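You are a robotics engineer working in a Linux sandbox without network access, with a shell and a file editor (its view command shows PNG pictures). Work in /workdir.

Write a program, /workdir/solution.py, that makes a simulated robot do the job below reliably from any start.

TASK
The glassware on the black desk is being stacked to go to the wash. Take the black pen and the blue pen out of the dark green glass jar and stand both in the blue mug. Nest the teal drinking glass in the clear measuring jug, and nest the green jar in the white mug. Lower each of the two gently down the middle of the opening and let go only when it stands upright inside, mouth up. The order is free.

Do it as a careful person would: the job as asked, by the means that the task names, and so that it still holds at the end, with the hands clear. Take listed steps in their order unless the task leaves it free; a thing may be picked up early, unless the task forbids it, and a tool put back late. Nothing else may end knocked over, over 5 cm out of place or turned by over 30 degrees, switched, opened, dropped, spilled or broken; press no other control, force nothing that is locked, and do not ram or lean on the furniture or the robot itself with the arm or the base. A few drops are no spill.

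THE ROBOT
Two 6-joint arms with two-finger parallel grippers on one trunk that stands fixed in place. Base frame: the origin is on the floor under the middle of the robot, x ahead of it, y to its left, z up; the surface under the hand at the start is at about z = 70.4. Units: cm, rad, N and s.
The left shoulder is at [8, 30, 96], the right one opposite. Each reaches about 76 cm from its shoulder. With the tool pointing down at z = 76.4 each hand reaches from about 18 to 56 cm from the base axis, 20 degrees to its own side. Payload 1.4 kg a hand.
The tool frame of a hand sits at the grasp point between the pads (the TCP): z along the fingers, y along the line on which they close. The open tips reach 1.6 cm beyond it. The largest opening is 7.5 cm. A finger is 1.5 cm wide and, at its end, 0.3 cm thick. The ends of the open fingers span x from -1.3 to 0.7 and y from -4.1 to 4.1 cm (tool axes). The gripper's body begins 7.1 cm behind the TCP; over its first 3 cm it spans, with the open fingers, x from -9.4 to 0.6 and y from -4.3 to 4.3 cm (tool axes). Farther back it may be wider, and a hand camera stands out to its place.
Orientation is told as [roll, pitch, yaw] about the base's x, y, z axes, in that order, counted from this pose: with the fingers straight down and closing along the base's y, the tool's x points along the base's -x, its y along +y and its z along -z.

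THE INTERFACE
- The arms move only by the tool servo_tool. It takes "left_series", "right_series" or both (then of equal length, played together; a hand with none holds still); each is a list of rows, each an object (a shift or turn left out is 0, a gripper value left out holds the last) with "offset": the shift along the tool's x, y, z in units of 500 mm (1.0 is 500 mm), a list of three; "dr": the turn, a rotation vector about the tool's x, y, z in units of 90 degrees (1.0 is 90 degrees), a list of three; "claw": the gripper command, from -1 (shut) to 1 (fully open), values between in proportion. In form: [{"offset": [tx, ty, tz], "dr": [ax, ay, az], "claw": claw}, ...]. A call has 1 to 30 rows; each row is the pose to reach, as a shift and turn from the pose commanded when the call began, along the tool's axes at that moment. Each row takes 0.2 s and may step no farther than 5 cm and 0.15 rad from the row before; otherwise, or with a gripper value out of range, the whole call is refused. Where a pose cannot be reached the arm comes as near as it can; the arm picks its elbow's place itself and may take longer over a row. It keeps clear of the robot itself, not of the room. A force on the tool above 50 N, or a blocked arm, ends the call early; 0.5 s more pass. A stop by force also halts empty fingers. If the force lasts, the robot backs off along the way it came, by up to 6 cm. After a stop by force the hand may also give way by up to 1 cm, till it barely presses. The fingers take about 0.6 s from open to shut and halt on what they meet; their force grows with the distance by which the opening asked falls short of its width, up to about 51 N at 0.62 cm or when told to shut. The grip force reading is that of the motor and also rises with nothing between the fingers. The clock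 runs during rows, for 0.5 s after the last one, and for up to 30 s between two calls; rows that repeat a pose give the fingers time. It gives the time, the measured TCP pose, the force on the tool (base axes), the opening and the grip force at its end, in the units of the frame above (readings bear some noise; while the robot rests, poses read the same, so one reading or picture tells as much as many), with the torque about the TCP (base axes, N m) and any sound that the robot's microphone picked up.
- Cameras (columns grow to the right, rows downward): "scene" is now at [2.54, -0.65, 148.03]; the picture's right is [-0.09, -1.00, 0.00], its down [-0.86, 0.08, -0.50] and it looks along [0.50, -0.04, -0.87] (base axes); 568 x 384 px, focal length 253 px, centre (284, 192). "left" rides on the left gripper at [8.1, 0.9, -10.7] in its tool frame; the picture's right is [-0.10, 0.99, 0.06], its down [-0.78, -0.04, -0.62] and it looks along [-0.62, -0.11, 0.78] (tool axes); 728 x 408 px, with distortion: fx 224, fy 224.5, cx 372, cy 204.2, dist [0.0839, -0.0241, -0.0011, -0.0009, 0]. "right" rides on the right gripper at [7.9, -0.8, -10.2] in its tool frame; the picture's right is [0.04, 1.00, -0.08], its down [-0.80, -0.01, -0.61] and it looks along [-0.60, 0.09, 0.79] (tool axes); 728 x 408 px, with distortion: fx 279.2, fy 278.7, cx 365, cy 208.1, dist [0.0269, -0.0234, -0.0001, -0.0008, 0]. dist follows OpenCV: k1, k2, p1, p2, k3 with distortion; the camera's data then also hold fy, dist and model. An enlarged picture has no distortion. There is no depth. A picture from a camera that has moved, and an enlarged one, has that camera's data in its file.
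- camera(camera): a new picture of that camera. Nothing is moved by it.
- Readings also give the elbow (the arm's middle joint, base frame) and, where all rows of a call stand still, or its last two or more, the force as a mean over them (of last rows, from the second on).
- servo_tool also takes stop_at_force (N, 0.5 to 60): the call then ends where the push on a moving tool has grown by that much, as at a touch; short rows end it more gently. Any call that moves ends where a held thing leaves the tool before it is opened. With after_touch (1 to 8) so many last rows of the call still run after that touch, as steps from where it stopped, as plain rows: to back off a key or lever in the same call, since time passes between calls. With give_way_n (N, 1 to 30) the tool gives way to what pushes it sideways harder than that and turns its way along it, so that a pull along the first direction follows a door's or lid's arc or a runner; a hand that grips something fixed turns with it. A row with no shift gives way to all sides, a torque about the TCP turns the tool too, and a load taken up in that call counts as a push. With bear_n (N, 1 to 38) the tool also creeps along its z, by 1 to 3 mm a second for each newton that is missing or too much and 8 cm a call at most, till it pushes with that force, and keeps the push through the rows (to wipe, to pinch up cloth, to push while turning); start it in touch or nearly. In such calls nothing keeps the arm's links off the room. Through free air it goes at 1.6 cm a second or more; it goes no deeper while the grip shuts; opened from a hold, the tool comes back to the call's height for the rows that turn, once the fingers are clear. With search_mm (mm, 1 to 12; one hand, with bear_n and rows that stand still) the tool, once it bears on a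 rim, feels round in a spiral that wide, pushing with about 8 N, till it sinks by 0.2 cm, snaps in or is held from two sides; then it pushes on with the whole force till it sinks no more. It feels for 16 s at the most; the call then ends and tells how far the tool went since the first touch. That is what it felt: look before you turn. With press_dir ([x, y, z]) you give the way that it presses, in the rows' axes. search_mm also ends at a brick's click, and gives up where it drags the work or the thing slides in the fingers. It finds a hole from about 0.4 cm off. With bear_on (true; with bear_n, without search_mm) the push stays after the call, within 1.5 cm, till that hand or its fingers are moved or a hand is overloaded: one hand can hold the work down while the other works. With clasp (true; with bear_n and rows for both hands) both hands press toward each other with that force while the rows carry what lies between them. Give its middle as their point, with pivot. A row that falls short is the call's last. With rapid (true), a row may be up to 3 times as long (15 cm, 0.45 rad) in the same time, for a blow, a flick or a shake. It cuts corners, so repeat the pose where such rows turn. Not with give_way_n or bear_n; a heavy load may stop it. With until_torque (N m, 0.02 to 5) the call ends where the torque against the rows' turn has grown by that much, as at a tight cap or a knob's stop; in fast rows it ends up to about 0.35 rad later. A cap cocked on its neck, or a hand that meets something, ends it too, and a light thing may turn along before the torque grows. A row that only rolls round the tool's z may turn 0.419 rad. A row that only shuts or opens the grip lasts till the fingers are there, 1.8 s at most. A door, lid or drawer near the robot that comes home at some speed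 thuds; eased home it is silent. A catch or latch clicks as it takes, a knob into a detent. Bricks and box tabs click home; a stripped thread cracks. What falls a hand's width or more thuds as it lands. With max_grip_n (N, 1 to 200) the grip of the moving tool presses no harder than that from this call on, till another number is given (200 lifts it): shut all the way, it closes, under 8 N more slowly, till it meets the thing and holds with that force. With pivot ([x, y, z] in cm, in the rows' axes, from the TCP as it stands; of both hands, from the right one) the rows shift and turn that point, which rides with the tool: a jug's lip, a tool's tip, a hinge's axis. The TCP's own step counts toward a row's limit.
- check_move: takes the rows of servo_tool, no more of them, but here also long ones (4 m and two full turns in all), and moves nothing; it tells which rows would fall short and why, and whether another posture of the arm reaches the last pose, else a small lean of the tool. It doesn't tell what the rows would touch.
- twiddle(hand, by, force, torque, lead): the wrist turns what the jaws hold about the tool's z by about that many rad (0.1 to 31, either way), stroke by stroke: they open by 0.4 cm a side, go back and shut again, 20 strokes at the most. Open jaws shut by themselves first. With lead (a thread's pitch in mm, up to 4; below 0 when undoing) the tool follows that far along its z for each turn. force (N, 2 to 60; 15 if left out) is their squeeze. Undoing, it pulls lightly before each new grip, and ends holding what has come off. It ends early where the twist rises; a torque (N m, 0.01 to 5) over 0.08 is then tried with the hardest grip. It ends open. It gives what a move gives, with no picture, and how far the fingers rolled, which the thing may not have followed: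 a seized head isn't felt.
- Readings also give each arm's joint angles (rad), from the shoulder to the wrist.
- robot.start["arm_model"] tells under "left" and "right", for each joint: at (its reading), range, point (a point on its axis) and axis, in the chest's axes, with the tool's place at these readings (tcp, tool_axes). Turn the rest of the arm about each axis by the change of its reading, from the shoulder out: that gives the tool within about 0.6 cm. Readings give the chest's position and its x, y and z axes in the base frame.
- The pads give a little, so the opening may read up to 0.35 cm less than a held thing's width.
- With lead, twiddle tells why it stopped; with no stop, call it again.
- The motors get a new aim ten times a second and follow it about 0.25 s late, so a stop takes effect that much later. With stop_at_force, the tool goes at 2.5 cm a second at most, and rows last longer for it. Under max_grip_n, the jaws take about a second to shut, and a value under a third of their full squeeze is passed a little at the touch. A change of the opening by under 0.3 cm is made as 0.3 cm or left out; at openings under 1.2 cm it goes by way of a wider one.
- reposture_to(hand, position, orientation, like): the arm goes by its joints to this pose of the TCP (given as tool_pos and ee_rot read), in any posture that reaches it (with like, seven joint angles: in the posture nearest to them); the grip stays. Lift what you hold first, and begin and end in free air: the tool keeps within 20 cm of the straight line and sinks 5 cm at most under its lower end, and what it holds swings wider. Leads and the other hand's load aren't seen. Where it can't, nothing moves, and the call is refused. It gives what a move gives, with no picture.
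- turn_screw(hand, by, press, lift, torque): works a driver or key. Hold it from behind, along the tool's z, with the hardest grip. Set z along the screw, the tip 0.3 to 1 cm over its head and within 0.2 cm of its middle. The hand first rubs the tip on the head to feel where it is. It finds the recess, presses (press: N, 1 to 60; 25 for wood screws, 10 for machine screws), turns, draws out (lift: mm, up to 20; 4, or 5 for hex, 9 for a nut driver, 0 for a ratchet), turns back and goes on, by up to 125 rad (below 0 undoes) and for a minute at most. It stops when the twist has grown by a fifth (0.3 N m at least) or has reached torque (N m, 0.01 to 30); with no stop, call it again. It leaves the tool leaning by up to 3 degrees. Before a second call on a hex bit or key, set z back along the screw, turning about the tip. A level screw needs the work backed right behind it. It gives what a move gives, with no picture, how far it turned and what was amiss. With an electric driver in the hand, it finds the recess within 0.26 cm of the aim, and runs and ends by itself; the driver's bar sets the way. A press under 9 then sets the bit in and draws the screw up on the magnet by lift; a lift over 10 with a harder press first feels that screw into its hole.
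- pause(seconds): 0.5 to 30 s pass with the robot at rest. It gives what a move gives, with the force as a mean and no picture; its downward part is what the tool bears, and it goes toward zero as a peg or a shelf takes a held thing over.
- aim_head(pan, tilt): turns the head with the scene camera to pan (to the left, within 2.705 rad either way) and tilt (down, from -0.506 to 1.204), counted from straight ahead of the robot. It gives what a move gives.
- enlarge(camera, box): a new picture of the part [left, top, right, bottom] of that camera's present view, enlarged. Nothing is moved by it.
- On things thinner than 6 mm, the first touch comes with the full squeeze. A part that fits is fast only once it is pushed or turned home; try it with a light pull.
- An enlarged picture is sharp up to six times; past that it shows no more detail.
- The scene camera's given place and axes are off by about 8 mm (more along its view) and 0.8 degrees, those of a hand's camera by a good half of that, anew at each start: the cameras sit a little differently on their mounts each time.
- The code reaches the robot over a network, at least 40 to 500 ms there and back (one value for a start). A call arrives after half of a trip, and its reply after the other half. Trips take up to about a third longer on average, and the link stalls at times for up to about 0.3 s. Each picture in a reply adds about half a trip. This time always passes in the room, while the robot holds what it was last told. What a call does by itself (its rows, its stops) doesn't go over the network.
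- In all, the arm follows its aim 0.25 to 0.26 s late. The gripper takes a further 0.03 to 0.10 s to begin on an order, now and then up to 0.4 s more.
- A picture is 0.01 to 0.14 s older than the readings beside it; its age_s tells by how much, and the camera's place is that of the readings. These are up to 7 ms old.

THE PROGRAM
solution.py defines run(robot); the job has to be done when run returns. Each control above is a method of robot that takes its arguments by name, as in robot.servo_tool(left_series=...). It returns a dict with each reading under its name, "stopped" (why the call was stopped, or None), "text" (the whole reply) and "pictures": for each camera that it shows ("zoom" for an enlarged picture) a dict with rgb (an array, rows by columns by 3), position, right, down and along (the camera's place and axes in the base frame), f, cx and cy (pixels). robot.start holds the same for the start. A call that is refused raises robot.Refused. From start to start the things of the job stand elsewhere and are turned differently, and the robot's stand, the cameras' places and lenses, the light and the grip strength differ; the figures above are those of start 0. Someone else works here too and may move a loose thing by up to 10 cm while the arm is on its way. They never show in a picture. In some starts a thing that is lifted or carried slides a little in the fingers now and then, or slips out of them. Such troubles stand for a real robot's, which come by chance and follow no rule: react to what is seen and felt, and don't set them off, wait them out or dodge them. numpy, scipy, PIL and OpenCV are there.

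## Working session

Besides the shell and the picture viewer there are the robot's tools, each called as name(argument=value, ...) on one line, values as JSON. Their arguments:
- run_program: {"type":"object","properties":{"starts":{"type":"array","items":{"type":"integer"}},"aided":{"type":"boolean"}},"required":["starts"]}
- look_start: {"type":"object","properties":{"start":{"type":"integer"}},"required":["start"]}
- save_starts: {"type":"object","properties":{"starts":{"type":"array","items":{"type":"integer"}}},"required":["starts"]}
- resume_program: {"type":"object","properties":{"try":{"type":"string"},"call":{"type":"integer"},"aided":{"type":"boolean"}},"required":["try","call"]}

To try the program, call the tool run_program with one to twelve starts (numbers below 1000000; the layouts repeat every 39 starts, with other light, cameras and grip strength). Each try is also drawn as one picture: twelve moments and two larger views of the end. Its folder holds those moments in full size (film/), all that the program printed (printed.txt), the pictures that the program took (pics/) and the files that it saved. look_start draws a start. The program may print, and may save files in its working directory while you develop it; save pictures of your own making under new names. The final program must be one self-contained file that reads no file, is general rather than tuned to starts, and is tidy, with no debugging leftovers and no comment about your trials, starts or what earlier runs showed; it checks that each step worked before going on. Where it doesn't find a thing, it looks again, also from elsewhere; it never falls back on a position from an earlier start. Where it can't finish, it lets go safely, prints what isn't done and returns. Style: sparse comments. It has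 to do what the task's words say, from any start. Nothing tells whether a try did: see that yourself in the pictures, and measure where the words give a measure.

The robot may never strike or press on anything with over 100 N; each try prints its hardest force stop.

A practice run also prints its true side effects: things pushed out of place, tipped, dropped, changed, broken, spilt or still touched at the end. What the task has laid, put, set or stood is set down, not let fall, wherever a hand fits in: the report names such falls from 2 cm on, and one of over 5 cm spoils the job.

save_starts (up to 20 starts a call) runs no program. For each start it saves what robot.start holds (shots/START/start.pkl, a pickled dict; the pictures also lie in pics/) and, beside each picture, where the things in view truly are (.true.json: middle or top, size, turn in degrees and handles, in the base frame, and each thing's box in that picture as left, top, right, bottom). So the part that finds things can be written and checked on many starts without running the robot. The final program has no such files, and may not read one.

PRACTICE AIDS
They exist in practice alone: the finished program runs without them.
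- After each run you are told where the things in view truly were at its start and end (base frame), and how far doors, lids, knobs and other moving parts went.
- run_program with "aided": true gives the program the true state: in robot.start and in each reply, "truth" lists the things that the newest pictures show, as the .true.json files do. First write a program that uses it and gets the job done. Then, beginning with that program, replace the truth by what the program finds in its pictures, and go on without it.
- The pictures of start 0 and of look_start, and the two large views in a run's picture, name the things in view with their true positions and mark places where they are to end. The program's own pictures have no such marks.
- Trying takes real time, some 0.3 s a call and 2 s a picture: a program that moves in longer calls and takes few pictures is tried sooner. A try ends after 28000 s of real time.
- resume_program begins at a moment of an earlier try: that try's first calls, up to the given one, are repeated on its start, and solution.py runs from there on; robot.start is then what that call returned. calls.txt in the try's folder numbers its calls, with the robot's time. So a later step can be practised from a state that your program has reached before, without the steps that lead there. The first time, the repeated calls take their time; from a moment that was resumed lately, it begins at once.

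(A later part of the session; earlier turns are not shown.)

```bash
cd /workdir; cat src/c_world.py
```

```text
# ------------------------------------------------------------------------------------- world

Trace = namedtuple('Trace', 'kind points part pixels normals scale')


class World:
    """What is known of the vessels, the furniture and the errors of the robot's readings."""

    RESIDUAL = np.array([0.25] * 3 + [0.01] * 3)

    def __init__(self):
        spreads = {'desk': [1.5], 'scene': [0.5, 0.5, 1.0] + [0.01] * 3, 'head': [0.0007] * 3}
        for side in SIDES:
            spreads[side, 'offsets'] = np.radians([1, 0.8, 0.8, 2, 2.5, 4])
            spreads[side, 'gains'] = [0.003] * 6
            spreads[side, 'mount'] = [0.2] * 3 + [0.006] * 3
            spreads[side, 'rest'] = self.RESIDUAL
        # A vessel has x, y, height of its foot over the desk, two tilts and its own height.
        spreads.update({kind: [0.0] * 5 + [0.02 * shape.height] for kind, shape in SHAPES.items()})
        ends = np.cumsum([len(s) for s in spreads.values()])
        self.at = {name: np.arange(end - len(s), end) for (name, s), end in zip(spreads.items(), ends)}
        self.state = np.zeros(ends[-1])
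        self.state[self.at['desk']] = 74.0
        for side in SIDES:
            self.state[self.at[side, 'gains']] = JOINT_GAINS[side]
        for kind, shape in SHAPES.items():
            self.state[self.at[kind][5]] = shape.height
        self.cov = np.diag(np.concatenate(list(spreads.values()))**2)
        # The workplace varies in size as a whole, and so does each set of vessels.
        for group in (['desk', *SHAPES], ['glass', 'jug'], ['blue', 'white', 'jar']):
            index = [self.at[name][-1] for name in group]
            self.cov[np.ix_(index, index)] += 0.06**2 * np.outer(self.state[index], self.state[index])
        self.known = []
        self.held = {}
        self.mounts = {side: np.zeros(3) for side in SIDES}
        self.pens, self.homes = {}, dict.fromkeys(PENS, 'jar')
        self.synth = self.last_tools = None
        self.headroom = 4.0  # that the arms keep over the small things on the desk
        self.rng = np.random.default_rng(0)

    @property
    def desk(self):
        return self.state[self.at['desk'][0]]

    def height(self, kind):
        return self.state[self.at[kind][5]]

    def foot(self, kind):
        return self.state[self.at[kind][:3]] + self.desk * UP

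    def middle(self, kind):
        return (self.foot(kind) + self.mouth(kind)) / 2

    def seat(self, kind):
        return self.foot(kind) + SHAPES[kind].floor * self.height(kind) * UP

    def mouth(self, kind):
        return self.foot(kind) + self.height(kind) * pose(turn=vec(*self.state[self.at[kind][3:5]], 0))[:3, 2]

    def ends(self, thing):
        return self.pens[thing] if thing in PENS else np.array([self.foot(thing), self.mouth(thing)])

    def fallen(self, thing):
        return self.homes[thing] == 'desk' if thing in PENS else norm(self.state[self.at[thing][3:5]]) > 1

    def bores(self, kind):
        """Inner radii at the floor and at the mouth."""
        shape = SHAPES[kind]
        return (np.array([shape.foot - shape.heel, shape.mouth]) - shape.wall) * self.height(kind)

    def nested(self, kind):
        return kind not in self.held and norm((self.foot(kind) - self.foot(NESTS[kind]))[:2]) < 4

    def mates(self, name, kind):
        """The ends of the other pens in this vessel."""
        return [ends for mate, ends in self.pens.items() if mate != name and self.homes[mate] == kind]

    def pen_size(self):
        return PEN_LENGTH * self.height('jar'), PEN_RADIUS * self.height('jar')

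    def loosen(self, name, spread):
        index = self.at[name][:len(spread)]
        self.cov[index, index] += np.square(spread)

    def fade(self, name, keep, spread):
        index = self.at[name][:len(spread)]
        self.state[index] *= keep
        self.cov[index] *= keep
        self.cov[:, index] *= keep
        self.loosen(name, np.sqrt(1 - keep**2) * np.asarray(spread))

    def put(self, kind, values, spread):
        self.fade(kind, 0, spread)
        self.state[self.at[kind][:len(values)]] = values

    def take(self, kind, side, tool):
        self.held[kind] = (side, inv(tool) @ self.vessel(kind, None))
        self.put(kind, [0] * 5, [0.2, 0.2, 0.1, 0, 0])

    def jiggle(self, kind, shift, swing):
        """Allow for a vessel having shifted and, if it is held, swung about its rim."""
        self.loosen(kind, [shift, shift, shift * (kind in self.held)] + [swing * self.fallen(kind)] * 2)
        if kind in self.held:
            lever = 0.9 * self.height(kind)
            swings = swing * np.array([[0, lever, 0, 1, 0, 0], [-lever, 0, 0, 0, 1, 0]])
            self.cov[np.ix_(self.at[kind], self.at[kind])] += swings.T @ swings

    def leave(self, kind, foot, axis=UP, doubt=0.3):
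        self.held.pop(kind, None)
        self.put(kind, [*(foot - self.desk * UP), *leaning(axis)[:2]],
                 [doubt, doubt, *np.multiply(axis[2] < 0.5, (0.15, 0.1, 0.1))])

    def reverse(self, kind):
        """Swap the ends of a lying vessel."""
        foot, mouth = self.ends(kind)
        self.leave(kind, vec(*mouth[:2], foot[2]), unit(mouth - foot) * (-1, -1, 1))

    def tool_error(self, side, told, state=None):
        """Shift and turn from a tool pose as it is read to where the tool truly is."""
        state = self.state if state is None else state
        offsets, gains, mount, rest = (state[..., self.at[side, name]]
                                       for name in ('offsets', 'gains', 'mount', 'rest'))
        steps = offsets + gains * posture(side, told).angles
        error = np.einsum('...j,...jk->...k', steps, jacobian(side, told)) + rest
        return [error[..., part] + np.einsum('...jk,...k->...j', told[..., :3, :3], mount[..., part])
                for part in (slice(3), slice(3, 6))]

    def true_tool(self, side, told, state=None):
        return moved(told, *self.tool_error(side, told, state))

    def told_tool(self, side, true, rounds=3):
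        told = true
        for _ in range(rounds):
            shift, turn = self.tool_error(side, told)
            told = moved(true, -shift, -turn)
        return told

    def camera(self, view, state):
        if view.camera == 'scene':
            error = state[..., self.at['scene']]
            return view.told @ pose(error[..., :3], error[..., 3:] + state[..., self.at['head']])
        told = view.tools[view.camera]
        return (self.true_tool(view.camera, told, state) @ pose(-self.mounts[view.camera])
                @ inv(told) @ view.told)

    def vessel(self, kind, tools, state=None):
        state = self.state if state is None else state
        x, y, z, roll, pitch, _ = np.moveaxis(state[..., self.at[kind]], -1, 0)
        if kind not in self.held:
            return pose(vec(x, y, z + state[..., self.at['desk'][0]]), vec(roll, pitch, 0))
        side, grip = self.held[kind]
        return self.true_tool(side, tools[side], state) @ grip @ pose(vec(x, y, z), vec(roll, pitch, 0))

    def frame(self, kind, tools, state=None):
        """The vessel's pose, scaled by its height."""
        height = (self.state if state is None else state)[..., self.at[kind][5]]
        return self.vessel(kind, tools, state) * vec(height, height, height, 1)[..., None, :]

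    def place(self, view):
        """Set the view's pose, and mask what the arms cover in it."""
        view.pose = self.camera(view, self.state)
        view.frames = {kind: self.frame(kind, view.tools) for kind in self.known}
        view.covered[:] = 0
        for side in SIDES:
            tool, opening = self.true_tool(side, view.tools[side]), view.reading[side + '_grip_width']
            for hull in finger_hulls(opening):
                corners = apply(tool, hull)
                if side == view.camera or apply(inv(view.pose), corners)[:, 2].min() > 2:
                    pixels = cv2.convexHull(view.project(corners).clip(-9000, 9000).astype(np.int32))
                    margin = 0.8 * view.focal / norm(tool[:3, 3] - view.eye)
                    cv2.fillConvexPoly(view.covered, pixels, 1)
                    cv2.polylines(view.covered, [pixels], True, 1, int(margin) + 1)
            if side != view.camera:
                centres, radii = body_balls(side, tool, opening)
                depths = apply(inv(view.pose), centres)[:, 2]
                for (u, v), radius, depth in zip(view.project(centres), radii, depths):
                    if depth > radius:
                        cv2.circle(view.covered, (int(u), int(v)),
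                                   int((radius + 0.4) * view.focal / depth), 1, -1)

    def trace(self, view, kind):
        """The part of a vessel's outline that the view should show."""
        frame = view.frames[kind]
        local, normals, seen, part = outline(kind, apply(inv(frame), [view.eye])[0])
        points = apply(frame, local)
        pixels = view.project(points)
        seen = seen & view.shows(pixels)
        for front in view.frames:
            nested = front == 'jug' and norm((frame - view.frames[front])[:2, 3]) < 4
            if front != kind and not nested:
                seen &= ~behind(front, view.frames[front], view.eye, points)
        normals = unit((normals @ frame[:3, :3].T @ view.pose[:3, :3])[:, :2])
        scale = view.focal / norm(points.mean(0) - view.eye)
        return Trace(kind, local[seen], part[seen], pixels[seen], normals[seen], scale)

    def linearise(self, view, kinds, root):
        """Traces, each with how its pixels move along the columns of root."""
        self.place(view)
        traces = [t for t in (self.trace(view, kind) for kind in kinds) if len(t.part) >= 8]
        states = self.state + 0.01 * root.T
        cameras = self.camera(view, states)
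        return [(t, 100 * (view.project(apply(self.frame(t.kind, view.tools, states), t.points),
                                        cameras) - t.pixels)) for t in traces]

    def update(self, view, kinds):
        """Fit these vessels' outlines: a random search over what is uncertain, then the edges."""
        values, vectors = np.linalg.eigh(self.cov)
        root = (vectors * np.sqrt(abs(values)))[:, values > 1e-12]
        prior, step = self.state, np.zeros(root.shape[1])
        for spread in (1.3, 0.6, 0.25, 0.1):
            fits = self.linearise(view, kinds, root)
            blurs = [spread * np.sqrt((slopes**2).sum(0).mean()) for _, slopes in fits]
            if max(blurs, default=0) < 2:
                break
            tries = spread * self.rng.normal(size=(3000, len(step)))
            tries[0] = 0
            shown = np.concatenate([slopes.reshape(len(step), -1) for _, slopes in fits], 1)
            ways, sizes, _ = np.linalg.svd(shown, full_matrices=False)
            ways = ways[:, :6][:, spread * sizes[:6] > 6]
            tries = tries @ ways @ ways.T
            merit = -0.5 * ((step + tries)**2).sum(1)
            for (t, slopes), blur in zip(fits, blurs):
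                pixels = t.pixels + np.tensordot(tries, slopes, 1)
                outward = np.clip(0.35 * blur, 2.5, 1.5 * t.scale) * t.normals
                merit += (view.contrast(t.kind, t.part, pixels, outward) * view.shows(pixels)).sum(1) * (
                    0.5 if t.kind == 'jug' else 1)
            step = step + tries[merit.argmax()]
            self.state = prior + root @ step
        for reach in (7, 5, 3, 3):
            info, pull = np.eye(len(step)), -step
            view.matches = {}
            for t, slopes in self.linearise(view, kinds, root):
                distance, noise, clear = view.edges(t, reach)
                weight = clear / (1 + (3 * distance / reach / noise)**2)**2 / (1.3 * noise)**2
                # Blur and glare swell an outline by an unknown part of a pixel.
                weight = np.diag(weight) - np.outer(weight, weight) / (weight.sum() + 0.4**-2)
                rows = (slopes * t.normals).sum(-1)
                info, pull = info + rows @ weight @ rows.T, pull + rows @ weight @ (distance - 0.25)
                view.matches[t.kind] = (np.mean((clear > 0) & (abs(distance) < 1.3 * noise)), len(t.part))
            step = step + np.linalg.solve(info, pull)
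            self.state = prior + root @ step
        self.cov = root @ inv(info) @ root.T
        self.place(view)

    def observe(self, view, kinds=None):
        """Learn from the vessels that the view shows where they are expected; return those."""
        kinds = list(self.known if kinds is None else kinds)
        self.fade('head', 0, [0.0007] * 3)
        for side in SIDES:
            shift, turn = difference((self.last_tools or view.tools)[side], view.tools[side])
            self.fade((side, 'rest'), np.exp(-(norm(shift) / 25 + norm(turn))**1.5), self.RESIDUAL)
        self.last_tools = view.tools
        for kind in kinds:
            self.loosen(kind, [0.03, 0.03])
        state, cov, matches = self.state, self.cov, {}
        while True:
            self.update(view, kinds)
            matches.update(view.matches)
            worst = min(view.matches, key=view.matches.get, default=None)
            if worst is None or view.matches[worst][0] >= 0.55:
                break
            kinds.remove(worst)
            self.state, self.cov = state, cov
        view.matches = matches
        return {kind for kind, (share, count) in matches.items() if share >= 0.55 and count >= 16}

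    def shows_nested(self, views, kind):
        """A nest hides most of a vessel's outline, so there its colour has to do."""
        if kind not in NESTS:
            return False
        way = views[-1].frames[kind][:3, 3] - self.mouth(NESTS[kind])
        colours = np.concatenate([view.top_colours(kind) for view in views])
        return norm(way[:2]) < 2.5 and way[2] < 0 and colours.sum() > 0.35 * len(colours)

    def confirm(self, views, kinds, slack):
        """Learn from these views, allowing for more change if need be; return the vessels that are gone."""
        before, fits = (self.state, self.cov, self.last_tools), []
        for extra in (0, 0.5, 1):
            self.state, self.cov, self.last_tools = before[0].copy(), before[1].copy(), before[2]
            for kind in kinds:
                self.jiggle(kind, slack + 0.7 * extra, 0.2 * (slack + extra))
            for view in views:
                if view.camera in SIDES:
                    self.loosen((view.camera, 'rest'), 1.5 * extra * self.RESIDUAL)
                self.observe(view)
            shares, counts = np.transpose([[view.matches.get(kind, (0, 0)) for kind in kinds] for view in views])
            hits = (shares * counts).sum(1)
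            missing = [kind for kind, hit, count in zip(kinds, hits, counts.sum(1))
                       if hit < 0.48 * count and not self.shows_nested(views, kind)]
            fits.append((hits.sum() / (counts.sum() + 1) - len(missing) - 0.06 * extra, missing, self.state, self.cov))
            log('confirm', kinds, extra, fits[-1][:2]) if extra or (shares[counts >= 16] < 0.55).any() else 0
            if not missing and (shares[counts >= 16] >= 0.55).all():
                break
        _, missing, *fitted = max(fits, key=lambda fit: fit[0])
        self.state, self.cov = before[:2] if missing else fitted
        for view in views:
            self.place(view)
        return missing

    def candidates(self, view, kind, lying=False):
        """The likeliest foot, axis and height for a vessel that stands or lies on the desk, best first."""
        shape, doubt = SHAPES[kind], np.sqrt(self.cov.diagonal()[self.at[kind][5]])
        sizes = self.height(kind) + doubt * np.array([-1.8, -0.9, 0, 0.9, 1.8] if doubt > 0.2 else [0])
        tries = vec(*grid(np.arange(12, 95, 0.7), np.arange(-90, 90, 0.7), sizes), 0)
        body = vec(tries[:, 0], tries[:, 1], self.desk + 0.4 * tries[:, 2])
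        body += unit((view.eye - body) * (1, 1, 0)) * (0.1 if lying else shape.foot) * tries[:, [2]]
        pixels = view.project(body)[:, None]
        keep = view.shows(pixels)[:, 0]
        if kind in ('white', 'jug'):
            keep &= sample(view.image, pixels)[:, 0].min(1) > (70 if kind == 'white' else 30)
        else:
            keep &= view.colour(kind, pixels)[:, 0] > 0.4
        for neighbour in self.known:
            if neighbour != kind and neighbour not in self.held:
                apart = norm(tries[:, :2] - self.middle(neighbour)[:2], axis=1)
                keep &= (apart > 6) & (apart < 70)
        headings = vec(0, 0, 0, np.arange(24 if lying else 1) * np.pi / 12)
        tries, found = (tries[keep, None] + headings).reshape(-1, 4), []
        if not len(tries):
            return found

        def frames(places):
            x, y, heights, ways = places.T
            axes = unit(level(ways) + (shape.mouth - shape.foot) * UP) if lying else UP + 0 * level(ways)
            return pose(vec(x, y, self.desk) + lying * heights[:, None] * (shape.foot * UP - level(ways) / 2),
                        leaning(axes))

        def merits(places, width):
            poses, heights = frames(places), places[:, [2]]
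            local, normals, seen, part = outline(kind, apply(inv(poses), [view.eye])[:, 0] / heights, 4)
            points = apply(poses, heights[:, None] * local)
            spots = view.project(points)
            blur = np.maximum(width * view.focal / norm(poses[:, :3, 3] - view.eye, axis=1), 1.5)
            outward = unit((normals @ poses[:, :3, :3].swapaxes(1, 2) @ view.pose[:3, :3])[..., :2])
            shown = seen & view.shows(spots) & view.unhidden(points, kind)
            return ((view.contrast(kind, part, spots, outward * blur[:, None, None]) * shown).sum(1)
                    / np.maximum(shown.sum(1), 20))

        merit = np.concatenate([merits(tries[i:i + 8000], 0.7) for i in range(0, len(tries), 8000)])
        while len(found) < 6 and merit.max() > 0.35:
            best = tries[merit.argmax()]
            merit[norm(tries[:, :2] - best[:2], axis=1) < 4] = 0
            near = best + self.rng.normal(size=(900, 4)) * (0.4, 0.4, 0.4 * doubt, 0.1)
            fine = merits(near, 0.3)
            frame = frames(near)[fine.argmax()]
            found.append((fine.max(), frame[:3, 3], frame[:3, 2], near[fine.argmax(), 2]))
        return [place for value, *place in sorted(found, key=lambda place: -place[0]) if value > 0.45]

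    def adopt(self, view, kind, foot, axis, height):
        """Accept a vessel at a new place if its outline fits there."""
        state, cov, known = self.state.copy(), self.cov.copy(), list(self.known)
        self.leave(kind, foot, axis, 0.7)
        if kind not in known:
            self.known.append(kind)
            # Were the desk higher, the same picture would show a nearer and smaller vessel.
            link, desk, drop = np.eye(len(state)), self.at['desk'][0], view.eye[2] - self.desk
            link[self.at[kind][:2], desk] = (view.eye - foot)[:2] / drop
            self.cov = link @ self.cov @ link.T
            row = link[self.at[kind][5]] + link[desk] * height / drop
            gain = self.cov @ row / (row @ self.cov @ row + 0.6**2)
            self.state = self.state + gain * (height - self.height(kind))
            self.cov = self.cov - np.outer(gain, row @ self.cov)
        if kind in self.observe(view) and view.matches[kind][0] > 0.62 and view.matches[kind][1] >= 28:
            return True
        self.state, self.cov, self.known = state, cov, known
        self.place(view)
        return False

    def fit_pen(self, views, name, build, tries, spread, mates=()):
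        """Refine the best of these tries; build turns them into a pen's ends and a prior merit."""
        radius = self.pen_size()[1]
        for shrink in (1, 0.5, 0.2, 0):
            ends, merit = build(tries)
            total, count = np.sum([view.pen_evidence(name, ends, radius, mates) for view in views], 0)
            merit = merit + total / (0.7 * count + 0.3 * np.median(count) + 3) - sum(
                segment_gap(along(ends, 8)[:, 5:], mate).min(1) < 1.5 * radius for mate in mates)
            best = tries[np.argsort(-merit)[:int(1 + 25 * shrink)]].repeat(60, 0)
            tries = best + shrink * np.asarray(spread) * self.rng.normal(size=best.shape)
        return ends[merit.argmax()], merit.max()

    def standing_pen(self, views, name, kind):
        """The best fit for a pen that stands in this vessel, and its merit."""
        length, radius = self.pen_size()
        room, centres = self.bores(kind) - radius + 0.15, np.array([self.seat(kind), self.mouth(kind)])

        def build(tries):
            offsets = tries / np.maximum(norm(tries, axis=-1) / room, 1)[..., None]
            ends = centres + vec(offsets[..., 0], offsets[..., 1], 0)
            ends[:, 1] = ends[:, 0] + length * unit(ends[:, 1] - ends[:, 0])
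            # A pen at rest mostly stands upright or leans on the rim.
            unrest = np.minimum(norm(offsets[:, 1] - offsets[:, 0], axis=1), room[1] - norm(offsets[:, 1], axis=1))
            return ends, -0.05 * unrest.clip(0.1, 0.8)

        return self.fit_pen(views, name, build, self.rng.uniform(-1, 1, (6000, 2, 2)) * room[:, None],
                            [[0.7], [0.25]], self.mates(name, kind))

    def lying_pen(self, views, name, earlier):
        """The best fit for a pen that lies where the head's earlier view had none, and its merit."""
        (length, radius), head = self.pen_size(), views[0]
        changes = head.changes(earlier)

        def new(points):
            return sample(changes, head.project(points), 0) * head.unhidden(points) * earlier.unhidden(points)

        def build(tries):
            middles = vec(tries[:, :1], tries[:, 1:2], self.desk + radius)
            ends = middles + length * level(tries[:, 2:]) * np.c_[[-0.5, 0.5]]
            return ends, new(along(ends, 16)).mean(1)

        spots = vec(*grid(np.arange(15, 95, 0.4), np.arange(-70, 70, 0.4)), self.desk + radius)
        odds = new(spots[:, None])[:, 0].astype(float) + 1e-4
        tries = self.rng.choice(spots, 20000, p=odds / odds.sum())
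        tries[:, 2] = self.rng.uniform(0, 2 * np.pi, len(tries))
        return self.fit_pen(views, name, build, tries, (0.6, 0.6, 0.04))

    def sighted_pen(self, view, name):
        """The best fit for a known pen, shifted across the view's line of sight, and its merit."""
        ends = self.pens[name]
        sight = unit(ends[1] - view.eye)

        def build(tries):
            shifts = tries - np.outer(tries @ sight, sight)
            return ends + shifts[:, None], -0.1 * (shifts**2).sum(1)

        return self.fit_pen([view], name, build, 0.6 * self.rng.normal(size=(800, 3)), 0.15)

    def held_pen(self, views, name, tool, grip):
        """The best fit for a pen that may have slid or swung between the fingers, and its merit."""
        spread = np.array([0.3, 0.1, 0.4, 0.1])

        def build(tries):
            slips = pose(tries[:, :3], vec(0, tries[:, 3], 0))
            return apply(tool @ slips, grip), -0.02 * norm(tries / spread, axis=1)

        return self.fit_pen(views, name, build, 2 * spread * self.rng.normal(size=(2500, 4)), spread / 3)

    def fit_mount(self, side, views):
        """Find how far the hand's camera sits from where it is told, by the open fingers."""
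        view, best = views[0], np.zeros(3)
        field = np.mean([v.edge_field() for v in views], 0)
        camera, (points, ways) = inv(view.tools[side]) @ view.told, finger_edges(side)
        double = 2 * bearing(view.project(points + 0.1 * ways, camera) - view.project(points, camera))
        for blur, span in ((3, 1.3), (1, 0.35), (1, 0.1)):
            tries = best + span * vec(*grid(*[np.linspace(-1, 1, 17)] * 3))
            found = sample(cv2.GaussianBlur(field, (0, 0), blur),
                           view.project(points + tries[:, None], camera))
            best = tries[(found * vec(np.cos(double), np.sin(double))).sum((1, 2)).argmin()]
        self.mounts[side] = best

    def fit_synth(self, views):
        """Place the furniture by the synthesizer's wooden cheek, its last keys and the screen."""
        size = self.desk / SYNTH_DESK
        cheek = np.linspace(-5.5, 20, 14)
        top = np.interp(cheek, (-6.8, 8.3, 22), (12, 13.2, 24.5))
        keys = np.linspace(0, 10, 7)
        probes = [('wood', 1, vec(cheek, -2.3, top)), ('wood', -1, vec(cheek, -0.4, top)),
                  ('wood', 0.5, vec(cheek, -3.3, 7)), ('wood', -0.5, vec(cheek, -4.3, 4)),
                  ('wood', -0.4, vec(-8, -2.3, [3, 4, 5])), ('pale', 0.5, vec(-5.5, keys, 11.4)),
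                  ('pale', -0.5, vec(-8.5, keys, 11))]
        for inset in (-1.1, -0.4, 0.4, 1.1):
            weight = 0.3 * np.sign(inset)
            probes += [('pale', weight, vec(26.3, -30.1 - inset, np.linspace(15, 45, 8))),
                       ('pale', weight, vec(26.3, np.linspace(-33, -85, 10), 12.8 + inset))]
        maps = []
        for view in views:
            r, g, b = np.moveaxis(view.image, -1, 0)
            wood = np.minimum(r - g, 1.5 * (g - b)) / (r + 12) / 0.12 - 0.7
            maps.append({'wood': wood.clip(0, 1), 'pale': (view.image.min(-1) / 50 - 1.2).clip(0, 1)})
        feet = np.array([self.foot(kind) for kind in self.known])

        def frames(tries):
            return pose(vec(tries[:, 0], tries[:, 1], self.desk), vec(0, 0, tries[:, 2]))

        def merits(tries, used):
            total = 0
            for name, weight, points in used:
                points, found, count = apply(frames(tries), size * points), 0, 0
                for view, colours in zip(views, maps):
                    pixels = view.project(points)
                    shown = view.shows(pixels)
                    found, count = found + sample(colours[name], pixels) * shown, count + shown
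                total = total + weight * (found / np.maximum(count, 1)).mean(1)
            return total

        tries = vec(*grid(np.arange(8, 80, 1.2), np.arange(-45, 85, 1.2), np.arange(-1.2, 1.2, 0.07)))
        for foot in feet:
            way = foot[:2] - tries[:, :2]
            aside = way[:, 0] * np.sin(tries[:, 2]) - way[:, 1] * np.cos(tries[:, 2])
            tries = tries[(aside > 5) & (norm(way, axis=1) < 85)]
        tries = tries[merits(tries, [('wood', 1, probes[0][2][1::4])]) > 0.2]
        if not len(tries):
            return False
        for spread in (1, 0.5, 0.2):
            best = tries[np.argsort(-merits(tries, probes))[:8]]
            tries = best.repeat(200, 0) + spread * self.rng.normal(size=(1600, 3)) * (0.8, 0.8, 0.04)
        merit = merits(tries, probes)
        if merit.max() > 1.0:
            self.synth = frames(tries)[merit.argmax()]
        return self.synth is not None
```

```bash
cd /workdir; cat src/d_plan.py src/e_rig.py
```

```text
# ---------------------------------------------------------------------------------- planning

IMPOSSIBLE = 200.0


def corner_gap(*outside):
    """Distance to a convex body, given how far outside each of its faces a point is."""
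    outside = np.array(outside)
    return norm(outside.clip(0), axis=0) + outside.max(0).clip(max=0)


class Planner:
    """Rates tool poses for one arm by reach and clearance, and finds ways between them."""

    def __init__(self, world, side, other_tool, opening, load=None):
        self.world, self.side, self.opening, self.load = world, side, opening, load
        self.other_balls = body_balls(other(side), other_tool, FULL_OPENING)
        self.other_arm = np.vstack([self.other_balls[0][[6, CAMERA_BALL, 15, 18, 20]], other_tool[:3, 3]])

    def gaps(self, centres, radii, spare=(), bare=()):
        """The least clearance of these balls, leaving out the spared vessels and the pens of the bare ones."""
        world, gaps = self.world, []
        x, y, z = np.moveaxis(centres, -1, 0)
        for kind in world.known:
            if kind in spare or kind in world.held:
                continue
            shape, foot, height = SHAPES[kind], world.foot(kind), world.height(kind)
            if world.fallen(kind):
                gaps.append(segment_gap(centres, along(world.ends(kind), 5)[::4]) - shape.mouth * height)
                continue
            away, over = np.hypot(x - foot[0], y - foot[1]), z - foot[2]
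            gaps.append(corner_gap(away - shape.mouth * height - (kind == 'jug'), over - height))
            if shape.handle:  # it may be on any side, so its ring is avoided but not forbidden
                gaps.append(np.maximum(corner_gap(away - shape.handle * height, over - 0.87 * height) + 1,
                                       radii + 0.2))
            if kind in world.homes.values() and kind not in bare:
                pens = corner_gap(away - 1.45 * shape.mouth * height, over - 1.33 * world.height('jar'))
                gaps.append(np.maximum(pens, radii + (1.5 if kind == 'blue' else -9)))
        gaps.append(corner_gap(x - 16.5, abs(y) - 42.5, z - 90.5))
        if world.synth is not None:
            size = world.desk / SYNTH_DESK
            x, y, z = np.moveaxis(apply(inv(world.synth), centres), -1, 0) / size
            gaps += [size * corner_gap(*faces) for faces in (
                (-8.5 - x, -3.6 - y, z - 14),  # keyboard
                (5 - x, -3.6 - y, 0.77 * (z - 14) - 0.64 * (x - 5)),  # sloping panel
                (13 - x, -7.5 - y, 25 - z),  # case on top
                (-27 - x, x + 13, 23 - y, z - 35),  # guitar bag
                (26 - x, y + 27.8, 10 - z),  # monitor
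                (-x, y + 88, z - 30))]  # laptop
        return (np.min(gaps, 0) - radii).min(-1)

    def blocked(self, eyes, target):
        """From 0 to 1, how much of a vessel at target is hidden from these eyes."""
        parts, (centres, radii) = np.linspace(0.1, 0.85, 8), self.other_balls
        sights = eyes[:, None] + parts[:, None] * (target - eyes[:, None])
        spare = [kind for kind in self.world.known if norm((self.world.foot(kind) - target)[:2]) < 3]
        arm = (norm(sights[:, :, None] - centres, axis=-1) - radii - 4 * parts[:, None]).min((1, 2))
        return (-np.minimum(self.gaps(sights, 4 * parts, spare, SHAPES), arm) / 6).clip(0, 1)

    def cost(self, tools, spare=()):
        """The fingers and the load may come as near as they like to the spared vessels."""
        told = self.world.told_tool(self.side, tools, 1)
        room = np.minimum(posture(self.side, tools).room, posture(self.side, told).room)
        cost = 25 * (1 - room / 0.2).clip(0)**2 + IMPOSSIBLE * (room < 0)
        centres, radii = body_balls(self.side, tools, self.opening)
        gap = np.min([self.gaps(centres, radii, (), spare), (centres[..., 2] - radii).min(-1) - self.world.desk - self.world.headroom,
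                      norm(centres[..., CAMERA_BALL, :] - shoulder(self.side), axis=-1) - 9.3,
                      norm(centres[..., ::2, None, :] - self.other_arm, axis=-1).min((-1, -2)) - 10], 0)
        ends = finger_balls(self.opening)
        ends = ends if self.load is None else np.vstack([ends, self.load])
        tips = apply(tools, ends[:, :3])
        gap = np.minimum(gap, self.gaps(tips, ends[:, 3], spare))
        for pen in self.world.mates(None, 'blue'):
            clear = (segment_gap(centres, pen) - radii).min(-1)
            if 'blue' not in spare:
                clear = np.minimum(clear, (segment_gap(tips, pen) - ends[:, 3]).min(-1))
            cost = cost + 20 * (1 - clear / 3).clip(0, 2)**2
        return cost + 20 * (1 - gap / 3.5).clip(0)**2 + IMPOSSIBLE * (gap < 0)

    def route(self, start, goal, spare=()):
        """Two poses on the way and the goal. The spared vessels count only away from the ends."""
        ends, parts, rng = np.array([start, goal]), np.arange(1, 8) / 7, self.world.rng
        inward = unit((shoulder(self.side) - ends[:, :3, 3]) * (1, 1, 0))
        aside = np.cross(UP, inward)
        floor = self.cost(ends, spare)
        # Each via pose: part of the way toward the other end, up, inward, aside, pitch.
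        centre, spread = np.array([[0.15, 4, 2, 0, 0.05]] * 2), np.array([0.2, 6, 6, 5, 0.15])
        for shrink in (1, 0.6, 0.35, 0.2):
            tries = centre + shrink * spread * rng.normal(size=(90, 2, 5))
            tries[0], tries[1] = centre, (0.33, 0, 0, 0, 0)
            vias = [moved(between(ends[i], ends[1 - i], t[:, 0].clip(0, 0.5)),
                          t[:, [1]].clip(0) * UP + t[:, [2]] * inward[i] + t[:, [3]] * aside[i],
                          t[:, [4]] * aside[i]) for i, t in enumerate(tries.swapaxes(0, 1))]
            legs = list(zip([start + 0 * vias[0]] + vias, vias + [goal + 0 * vias[0]]))
            path = np.concatenate([between(a, b, parts) for a, b in legs], 1)
            near = norm(path[:, :, None, :3, 3] - ends[:, :3, 3], axis=-1) < 2.5
            cost = (self.cost(path) - (near * floor).max(-1)).clip(0)
            if spare:
                cost[near.any(-1)] = (self.cost(path[near.any(-1)], spare) - floor.max()).clip(0)
            high = 0 if self.load is None else 0.15 * path[..., 2, 3].mean(1)
            total = high + cost.mean(1) + 0.5 * cost.max(1) + sum(
                0.1 * norm(shift, axis=-1) + 1.5 * norm(turn, axis=-1)
                for shift, turn in (difference(a, b) for a, b in legs))
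            best = total.argmin()
            centre = tries[best]
        if cost[best].max() > IMPOSSIBLE:
            raise Setback('no clear way for the %s arm' % self.side)
        return [vias[0][best], vias[1][best], goal]


# ---------------------------------------------------------------------------- moving, looking

def rest_pose(side, swing):
    swing = swing * SIDES[side]
    raised = max(swing * SIDES[side], 0)
    return tool_pose(shoulder(side) + 20 * level(swing) + (10 + 7 * raised) * UP, swing, 0.4 + 0.36 * raised)


def perch(side, swing=0.1):
    """A place for a watching hand, close to its shoulder."""
    return shoulder(side) + 21 * level(swing * SIDES[side]) + 10 * UP


class Rig:
    """Moves the tools to true poses and takes pictures for the world model."""

    def __init__(self, robot):
        self.robot, self.reading, self.world = robot, robot.start, World()
        self.lenses = robot.start['pictures']
        self.command = self.tools
        self.asked = {side: FULL_OPENING for side in SIDES}
        self.loads = {side: None for side in SIDES}
        self.play = {}
        first = {name: View(name, picture, self.reading) for name, picture in self.lenses.items()}
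        self.brackets = {side: inv(self.tools[side]) @ first[side].told for side in SIDES}
        self.head = first['scene']

    @property
    def tools(self):
        return {side: read_pose(self.reading, side) for side in SIDES}

    def tool(self, side):
        return self.world.true_tool(side, read_pose(self.reading, side))

    def opening(self, side):
        return self.reading[side + '_grip_width']

    def planner(self, side, opening=None, laden=True):
        opening = opening or max(self.opening(side), self.asked[side])
        return Planner(self.world, side, self.tool(other(side)), opening, self.loads[side] if laden else None)

    def sag(self, side, tool):
        laden = any(holder == side for holder, _ in self.world.held.values())
        return laden * JOINT_SAG * jacobian(side, tool)[:, 2]

    def send(self, side, commands, openings=(), **options):
        openings = np.r_[openings, np.full(len(commands), self.asked[side])]
        for first in range(0, len(commands), 30):
            chunk = commands[first:first + 30]
            steps = inv(self.command[side]) @ chunk
            rows = [{'offset': (step[:3, 3] / 50).tolist(), 'dr': (turn / (np.pi / 2)).tolist(),
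                     'claw': float(2 * opening / FULL_OPENING - 1)}
                    for step, turn, opening in zip(steps, turn_of(steps), openings[first:])]
            self.reading = self.robot.servo_tool(**{side + '_series': rows}, **options)
            self.command[side] = chunk[-1]
            shift, turn = difference(self.tools[side], chunk[-1])
            lag = max(norm(shift), 32 * norm(turn))
            if self.reading['stopped'] or (lag > 2.2 and 'out of reach' in self.reading['text']):
                log('resync', shift, turn, self.reading['text'].count('out of reach'))
                self.command[side] = self.tools[side]
            if self.reading['stopped'] or lag > 5.5:
                raise Setback(self.reading['stopped'] or 'the %s arm fell short' % side)

    def follow(self, side, goals, pace=2.5, **options):
        """Go through true poses, easing in and out; pace is the longest step of a row."""
        told = [self.world.told_tool(side, goal) for goal in goals]
        knots = [self.command[side]] + [turned(side, tool, self.sag(side, tool)) for tool in told]
        lengths = [max(norm(shift) / pace, norm(turn) / 0.045 / pace, 1e-6)
                   for shift, turn in map(difference, knots, knots[1:])]
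        marks = np.r_[0, np.cumsum(lengths)]
        count = int(marks[-1]) + 4
        speeds = np.minimum(np.minimum(np.arange(count) + 1, count - np.arange(count)), 4)
        places = np.interp(np.cumsum(speeds) / speeds.sum() * marks[-1], marks, np.arange(len(marks)))
        legs = np.minimum(places.astype(int), len(goals) - 1)
        self.send(side, np.array([between(knots[i], knots[i + 1], [place - i])[0]
                                  for i, place in zip(legs, places)]), **options)
        self.play.pop(side, None)

    def nudge(self, side, goal, pace=0.6):
        """Step to a nearby true pose, leading each joint by the lag that its friction causes."""
        before, (shift, turn) = self.tools[side], difference(self.tool(side), goal)
        wanted = joint_steps(side, before, moved(before, shift, turn))
        sag, usual = self.sag(side, before), JOINT_PLAY * norm(before[:3, 3] - shoulder(side))
        lag = joint_steps(side, before, self.command[side]) - sag
        low, high = self.play.get(side, (-usual, usual))
        low, high = np.minimum(low, lag), np.maximum(high, lag)
        lead = (np.where(wanted > 0, high, low) - lag) * np.interp(abs(wanted), (0, 0.003, 0.02), (0, 0.75, 1))
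        start = turned(side, self.command[side], lead)
        count = int(max(norm(shift), 15 * abs(wanted).max()) / pace) + 1
        self.send(side, np.concatenate([
            between(self.command[side], start, [0.45, 0.8]),
            between(start, moved(start, shift, turn), np.arange(1, count + 1) / count)]))
        went = joint_steps(side, before, self.tools[side])
        lag = (joint_steps(side, self.tools[side], self.command[side]) - sag).clip(-0.03, 0.03)
        self.play[side] = (np.where(went < -0.001, (lag + low) / 2, low - 0.003 * (wanted < -0.002)),
                           np.where(went > 0.001, (lag + high) / 2, high + 0.003 * (wanted > 0.002)))
        log('nudge', ' | '.join('%3.0f %3.0f %3.0f' % tuple(1000 * v) for v in np.c_[wanted, went, lag]), difference(goal, self.tool(side))[0])

    def settle(self, side, goal, within=0.1):
        for _ in range(5):
            shift, turn = difference(self.tool(side), goal)
            if norm(shift * (1, 1, 0.4)) < within and norm(turn) < 0.08 * within:
                break
            self.nudge(side, goal)

    def travel(self, side, goal, spare=()):
        way = self.planner(side).route(self.tool(side), goal, spare)
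        self.follow(side, way, 3.0 if self.loads[side] is None else 2.0)

    def grip(self, side, opening, **options):
        """Move the fingers; they close by degrees, so that what they meet can give way."""
        ramp = np.arange(opening, self.asked[side], 0.5)[::-1]
        self.asked[side] = min(opening, FULL_OPENING)
        self.send(side, np.array([self.command[side]] * (len(ramp) + 4)), ramp, **options)

    def clasp(self, side, force):
        """Shut the fingers, and once more if the thing gave way and left the grip slack."""
        self.grip(side, 0, max_grip_n=force)
        for _ in range(3):
            if self.reading[side + '_grip_force'] < min(0.7 * force, 40) and self.opening(side) > EMPTY:
                self.grip(side, self.opening(side) + 0.6)
                self.asked[side] = 0
                self.grip(side, 0)

    def release(self, side, opening):
        self.loads[side] = None
        self.grip(side, opening)

    def descend(self, side, goal, step=1.5):
        """Go down in short steps; return how far above goal something stopped the tool."""
        start = self.tool(side)
        count = int(norm(difference(start, goal)[0]) / step) + 1
        for stage in between(start, goal, np.arange(1, count + 1) / count):
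            unpressed = self.command[side]
            for _ in range(2):
                self.nudge(side, stage, pace=0.4)
                log('descend', difference(stage, self.tool(side))[0], difference(self.command[side], self.tools[side])[0], self.reading[side + '_wrist_force'])
                if self.tool(side)[2, 3] - stage[2, 3] < 0.45:
                    break
            else:
                gap = self.tool(side)[2, 3] - goal[2, 3]
                self.send(side, between(self.command[side], unpressed, [0.25, 0.5, 0.75]))
                self.play.pop(side)
                return gap
        return 0.0

    def rise(self, side, height):
        tool = self.tool(side)
        for part in (0.25, 1):
            self.nudge(side, moved(tool, part * height * UP))

    def back_off(self, side):
        lifts = np.arange(0, 17, 2.0)
        lift = lifts[(self.planner(side).cost(moved(self.tool(side), lifts[:, None] * UP)) + lifts).argmin()]
        if lift:
            self.rise(side, lift)

    def peer(self, side, target, place, turn=0.0, shyness=30):
        """Bring a hand near place, with its camera on target and its arm out of the head's view."""
        offset = place - shoulder(side)
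        swings, outs, ups, turns, dips = grid(np.arange(-1.5, 1.51, 0.1), (-4, 0, 4), (0, 5),
                                              np.arange(-0.5, 0.51, 0.1), (-0.2, 0, 0.2))
        places = (shoulder(side) + np.maximum(norm(offset[:2]) + outs, 21)[:, None] * level(swings)
                  + (offset[2] + ups)[:, None] * UP)
        ways = target - places
        aims = np.arctan2(norm(ways[:, :2], axis=1) + 13, 4 - ways[:, 2]) - 0.4
        tools = tool_pose(places, bearing(ways) + turns, aims + dips)
        centres, radii = body_balls(side, tools, FULL_OPENING)
        clear = (segment_gap(centres, np.array([self.head.eye, target])) - radii).min(-1)
        planner = self.planner(side, FULL_OPENING)
        cost = (norm(places - place, axis=1) + 40 * (turns - turn)**2 + 80 * dips**2 + 3 * planner.cost(tools)
                + shyness * ((1 - clear / 6).clip(0, 1)
                             + planner.blocked((tools @ self.brackets[side])[:, :3, 3], target)))
        shift, turn = difference(self.tool(side), tools[cost.argmin()])
        if norm(shift) > 3 or norm(turn) > 0.25:
            self.travel(side, tools[cost.argmin()])
        if self.asked[side] < FULL_OPENING:
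            self.grip(side, FULL_OPENING)

    def watch(self, target, swing=0.1):
        """Draw the empty hands back to where their cameras see target."""
        for side in sorted(SIDES, key=lambda s: -norm(self.tool(s)[:2, 3] - shoulder(s)[:2])):
            if self.loads[side] is None:
                self.peer(side, target, perch(side, swing))

    def aim(self, pan, tilt):
        self.reading = self.robot.aim_head(pan=float(pan), tilt=float(min(tilt, 1.2)))
        self.head = View('scene', self.robot.camera(camera='scene')['pictures']['scene'], self.reading)
        self.world.place(self.head)
        return self.head

    def look(self, camera, around=None, margin=0.0):
        """A new view; given points, enlarged to them and margin (cm) around them."""
        lens = self.lenses[camera]
        size = np.array(lens['rgb'].shape[1::-1], float)
        low, high = 0 * size, size
        if around is not None:
            eye = (self.world.camera(self.head, self.world.state) if camera == 'scene' else
                   self.tool(camera) @ pose(-self.world.mounts[camera]) @ self.brackets[camera])
            local = apply(inv(eye), np.reshape(around, (-1, 3)))
            rays = np.vstack([(local[:, :2] + s * margin) / local[:, 2:].clip(1) for s in (1, -1)])
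            rays *= 1 + lens.get('dist', [0])[0] * (rays**2).sum(1, keepdims=True).clip(0, 1)
            pixels = np.clip(lens['f'] * rays + (lens['cx'], lens['cy']), 0, size)
            half = size * np.clip((np.ptp(pixels, axis=0) / size).max(), 1 / 5.5, 1) / 2
            middle = np.clip((pixels.min(0) + pixels.max(0)) / 2, half, size - half)
            low, high = middle - half, middle + half
        reply = self.robot.enlarge(camera=camera, box=np.r_[low, high].round().tolist())
        view = View(camera, reply['pictures']['zoom'], self.reading)
        self.world.place(view)
        return view

    def search(self, view, kind, lying=False):
        """Look for a vessel anywhere on the desk in a view that is still current."""
        world = self.world
        world.place(view)
        for foot, axis, height in world.candidates(view, kind, lying)[:3]:
            near = view if view.camera != 'scene' else self.look('scene', foot + height / 2 * axis, 0.6 * height + 3)
            if world.adopt(near, kind, foot, axis, height):
                return True
        return False

    def face_work(self):
        way = np.mean([self.world.middle(kind) for kind in self.world.known], 0) - self.head.eye
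        return self.aim(bearing(way) + 0.1, np.arctan2(-way[2], norm(way[:2])) - 0.05)

    def glance(self, side, target):
        """Hand views toward target from poses close to the robot."""
        views = []
        for swing, turn in ((0.4, 0), (0, 0.4), (-0.3, -0.4), (-0.7, 0.1)):
            self.peer(side, target, perch(side, swing), turn * SIDES[side], 0)
            views.append(self.look(side))
        self.peer(side, target, perch(side))
        self.world.fit_mount(side, views)
        return views

    def survey(self):
        """Find the vessels and the synthesizer, and calibrate both hands on the vessels."""
        world, views = self.world, []

        def search_all(view):
            for kind in SHAPES:
                if kind not in world.known and (world.known or kind not in ('white', 'jug')):
                    self.search(view, kind)
            views.append(view)

        for side in SIDES:
            x, y, z = self.tool(side)[:3, 3]
            self.follow(side, [tool_pose((x, y, max(z, 101)), 0, 0.4), rest_pose(side, 0.1)], 3.0)
        for swing in (1.1, -0.7, 0.4):
            for side in SIDES:
                self.follow(side, [rest_pose(side, swing / 2), rest_pose(side, swing)], 3.0)
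            for pan in (0, 0.8, -0.8):
                if len(world.known) < len(SHAPES):
                    search_all(self.aim(pan, 0.95))
            middle = np.array([50, 0, world.desk])
            if world.known:
                search_all(self.face_work())
                middle = np.mean([world.foot(kind) for kind in world.known], 0)
            for side in sorted(SIDES, key=lambda s: norm(middle - shoulder(s))):
                taken = self.glance(side, middle)
                for view in taken:
                    world.observe(view)
                for view in taken:
                    search_all(view)
            for view in views:
                world.place(view)
            if len(world.known) == len(SHAPES) and world.fit_synth(views):
                return
        raise Setback('could not find: ' + ', '.join(
            [NAMES[kind] for kind in SHAPES if kind not in world.known] or ['the synthesizer']))

    def inspect(self, kinds, slack=0.15, also=()):
        """Look closely at these vessels with every camera; return the views and those not seen."""
        world, points = self.world, list(also)
        for kind in kinds:
            top = 1.7 if kind in world.homes.values() else 1
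            points += list(apply(world.frame(kind, self.tools), [[0, 0, 0], [0, 0, top]]))
        margin = max(SHAPES[kind].mouth * world.height(kind) for kind in kinds) + 1.5
        hands = sorted(SIDES, key=lambda side: -norm(self.tool(side)[:3, 3] - points[-1]))
        views = [self.look(camera, points, margin) for camera in ('scene', *hands)]
        return views, world.confirm(views, kinds, slack)

    def refind(self, kind):
        """Search for a vessel that is no longer where it was, standing or lying."""
        world = self.world
        for swing in (None, 0.1, 0.8, -0.5):
            if swing is not None:
                self.watch(world.foot(kind), swing)
            for camera in ('scene', *SIDES):
                view, fits = self.look(camera), [(0, world.state, world.cov)]
                for lying in range(1 + (kind in NESTS)):
                    world.state, world.cov = fits[0][1].copy(), fits[0][2].copy()
                    if self.search(view, kind, lying):
                        views, missing = self.inspect([kind])
                        shares, counts = np.transpose([seen.matches.get(kind, (0, 0)) for seen in views])
                        merit = shares @ counts / (counts.sum() + 10) - 0.1 * lying - len(missing)
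                        fits.append((merit, world.state, world.cov))
                merit, world.state, world.cov = max(fits, key=lambda fit: fit[0])
                log('refind', kind, [round(float(fit[0]), 2) for fit in fits], world.ends(kind).ravel())
                if merit > 0:
                    return
        raise Setback('lost sight of the ' + NAMES[kind])

    def locate(self, kind):
        """Close views of a vessel, wherever it is now."""
        views, missing = self.inspect([kind])
        if missing:
            self.refind(kind)
            views = self.inspect([kind])[0]
        return views

    def overlook(self):
        """The head's view of the desk around the vessels, with the arms out of its way."""
        middles = [self.world.middle(kind) for kind in SHAPES]
        self.watch(np.mean(middles, 0), 0.6)
        view = self.look('scene', middles, 17)
        self.world.observe(view)
        return view

    def circle(self, kind):
        """Views of a vessel's mouth from all cameras, with two close ones from either side."""
        world = self.world
        self.watch(world.mouth(kind))
        views, mouth = self.locate(kind), world.mouth(kind)
        side = min(SIDES, key=lambda s: norm(mouth - shoulder(s)))
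        for turn in (-0.5, 0.5):
            self.peer(side, mouth, mouth - 17 * level(bearing(mouth - shoulder(side)) + turn) + 13 * UP, 0, 0)
            views.append(self.look(side, [world.foot(kind), mouth + 6 * UP], 6))
            world.confirm(views[-1:], [kind], 0.05)
        return views
```

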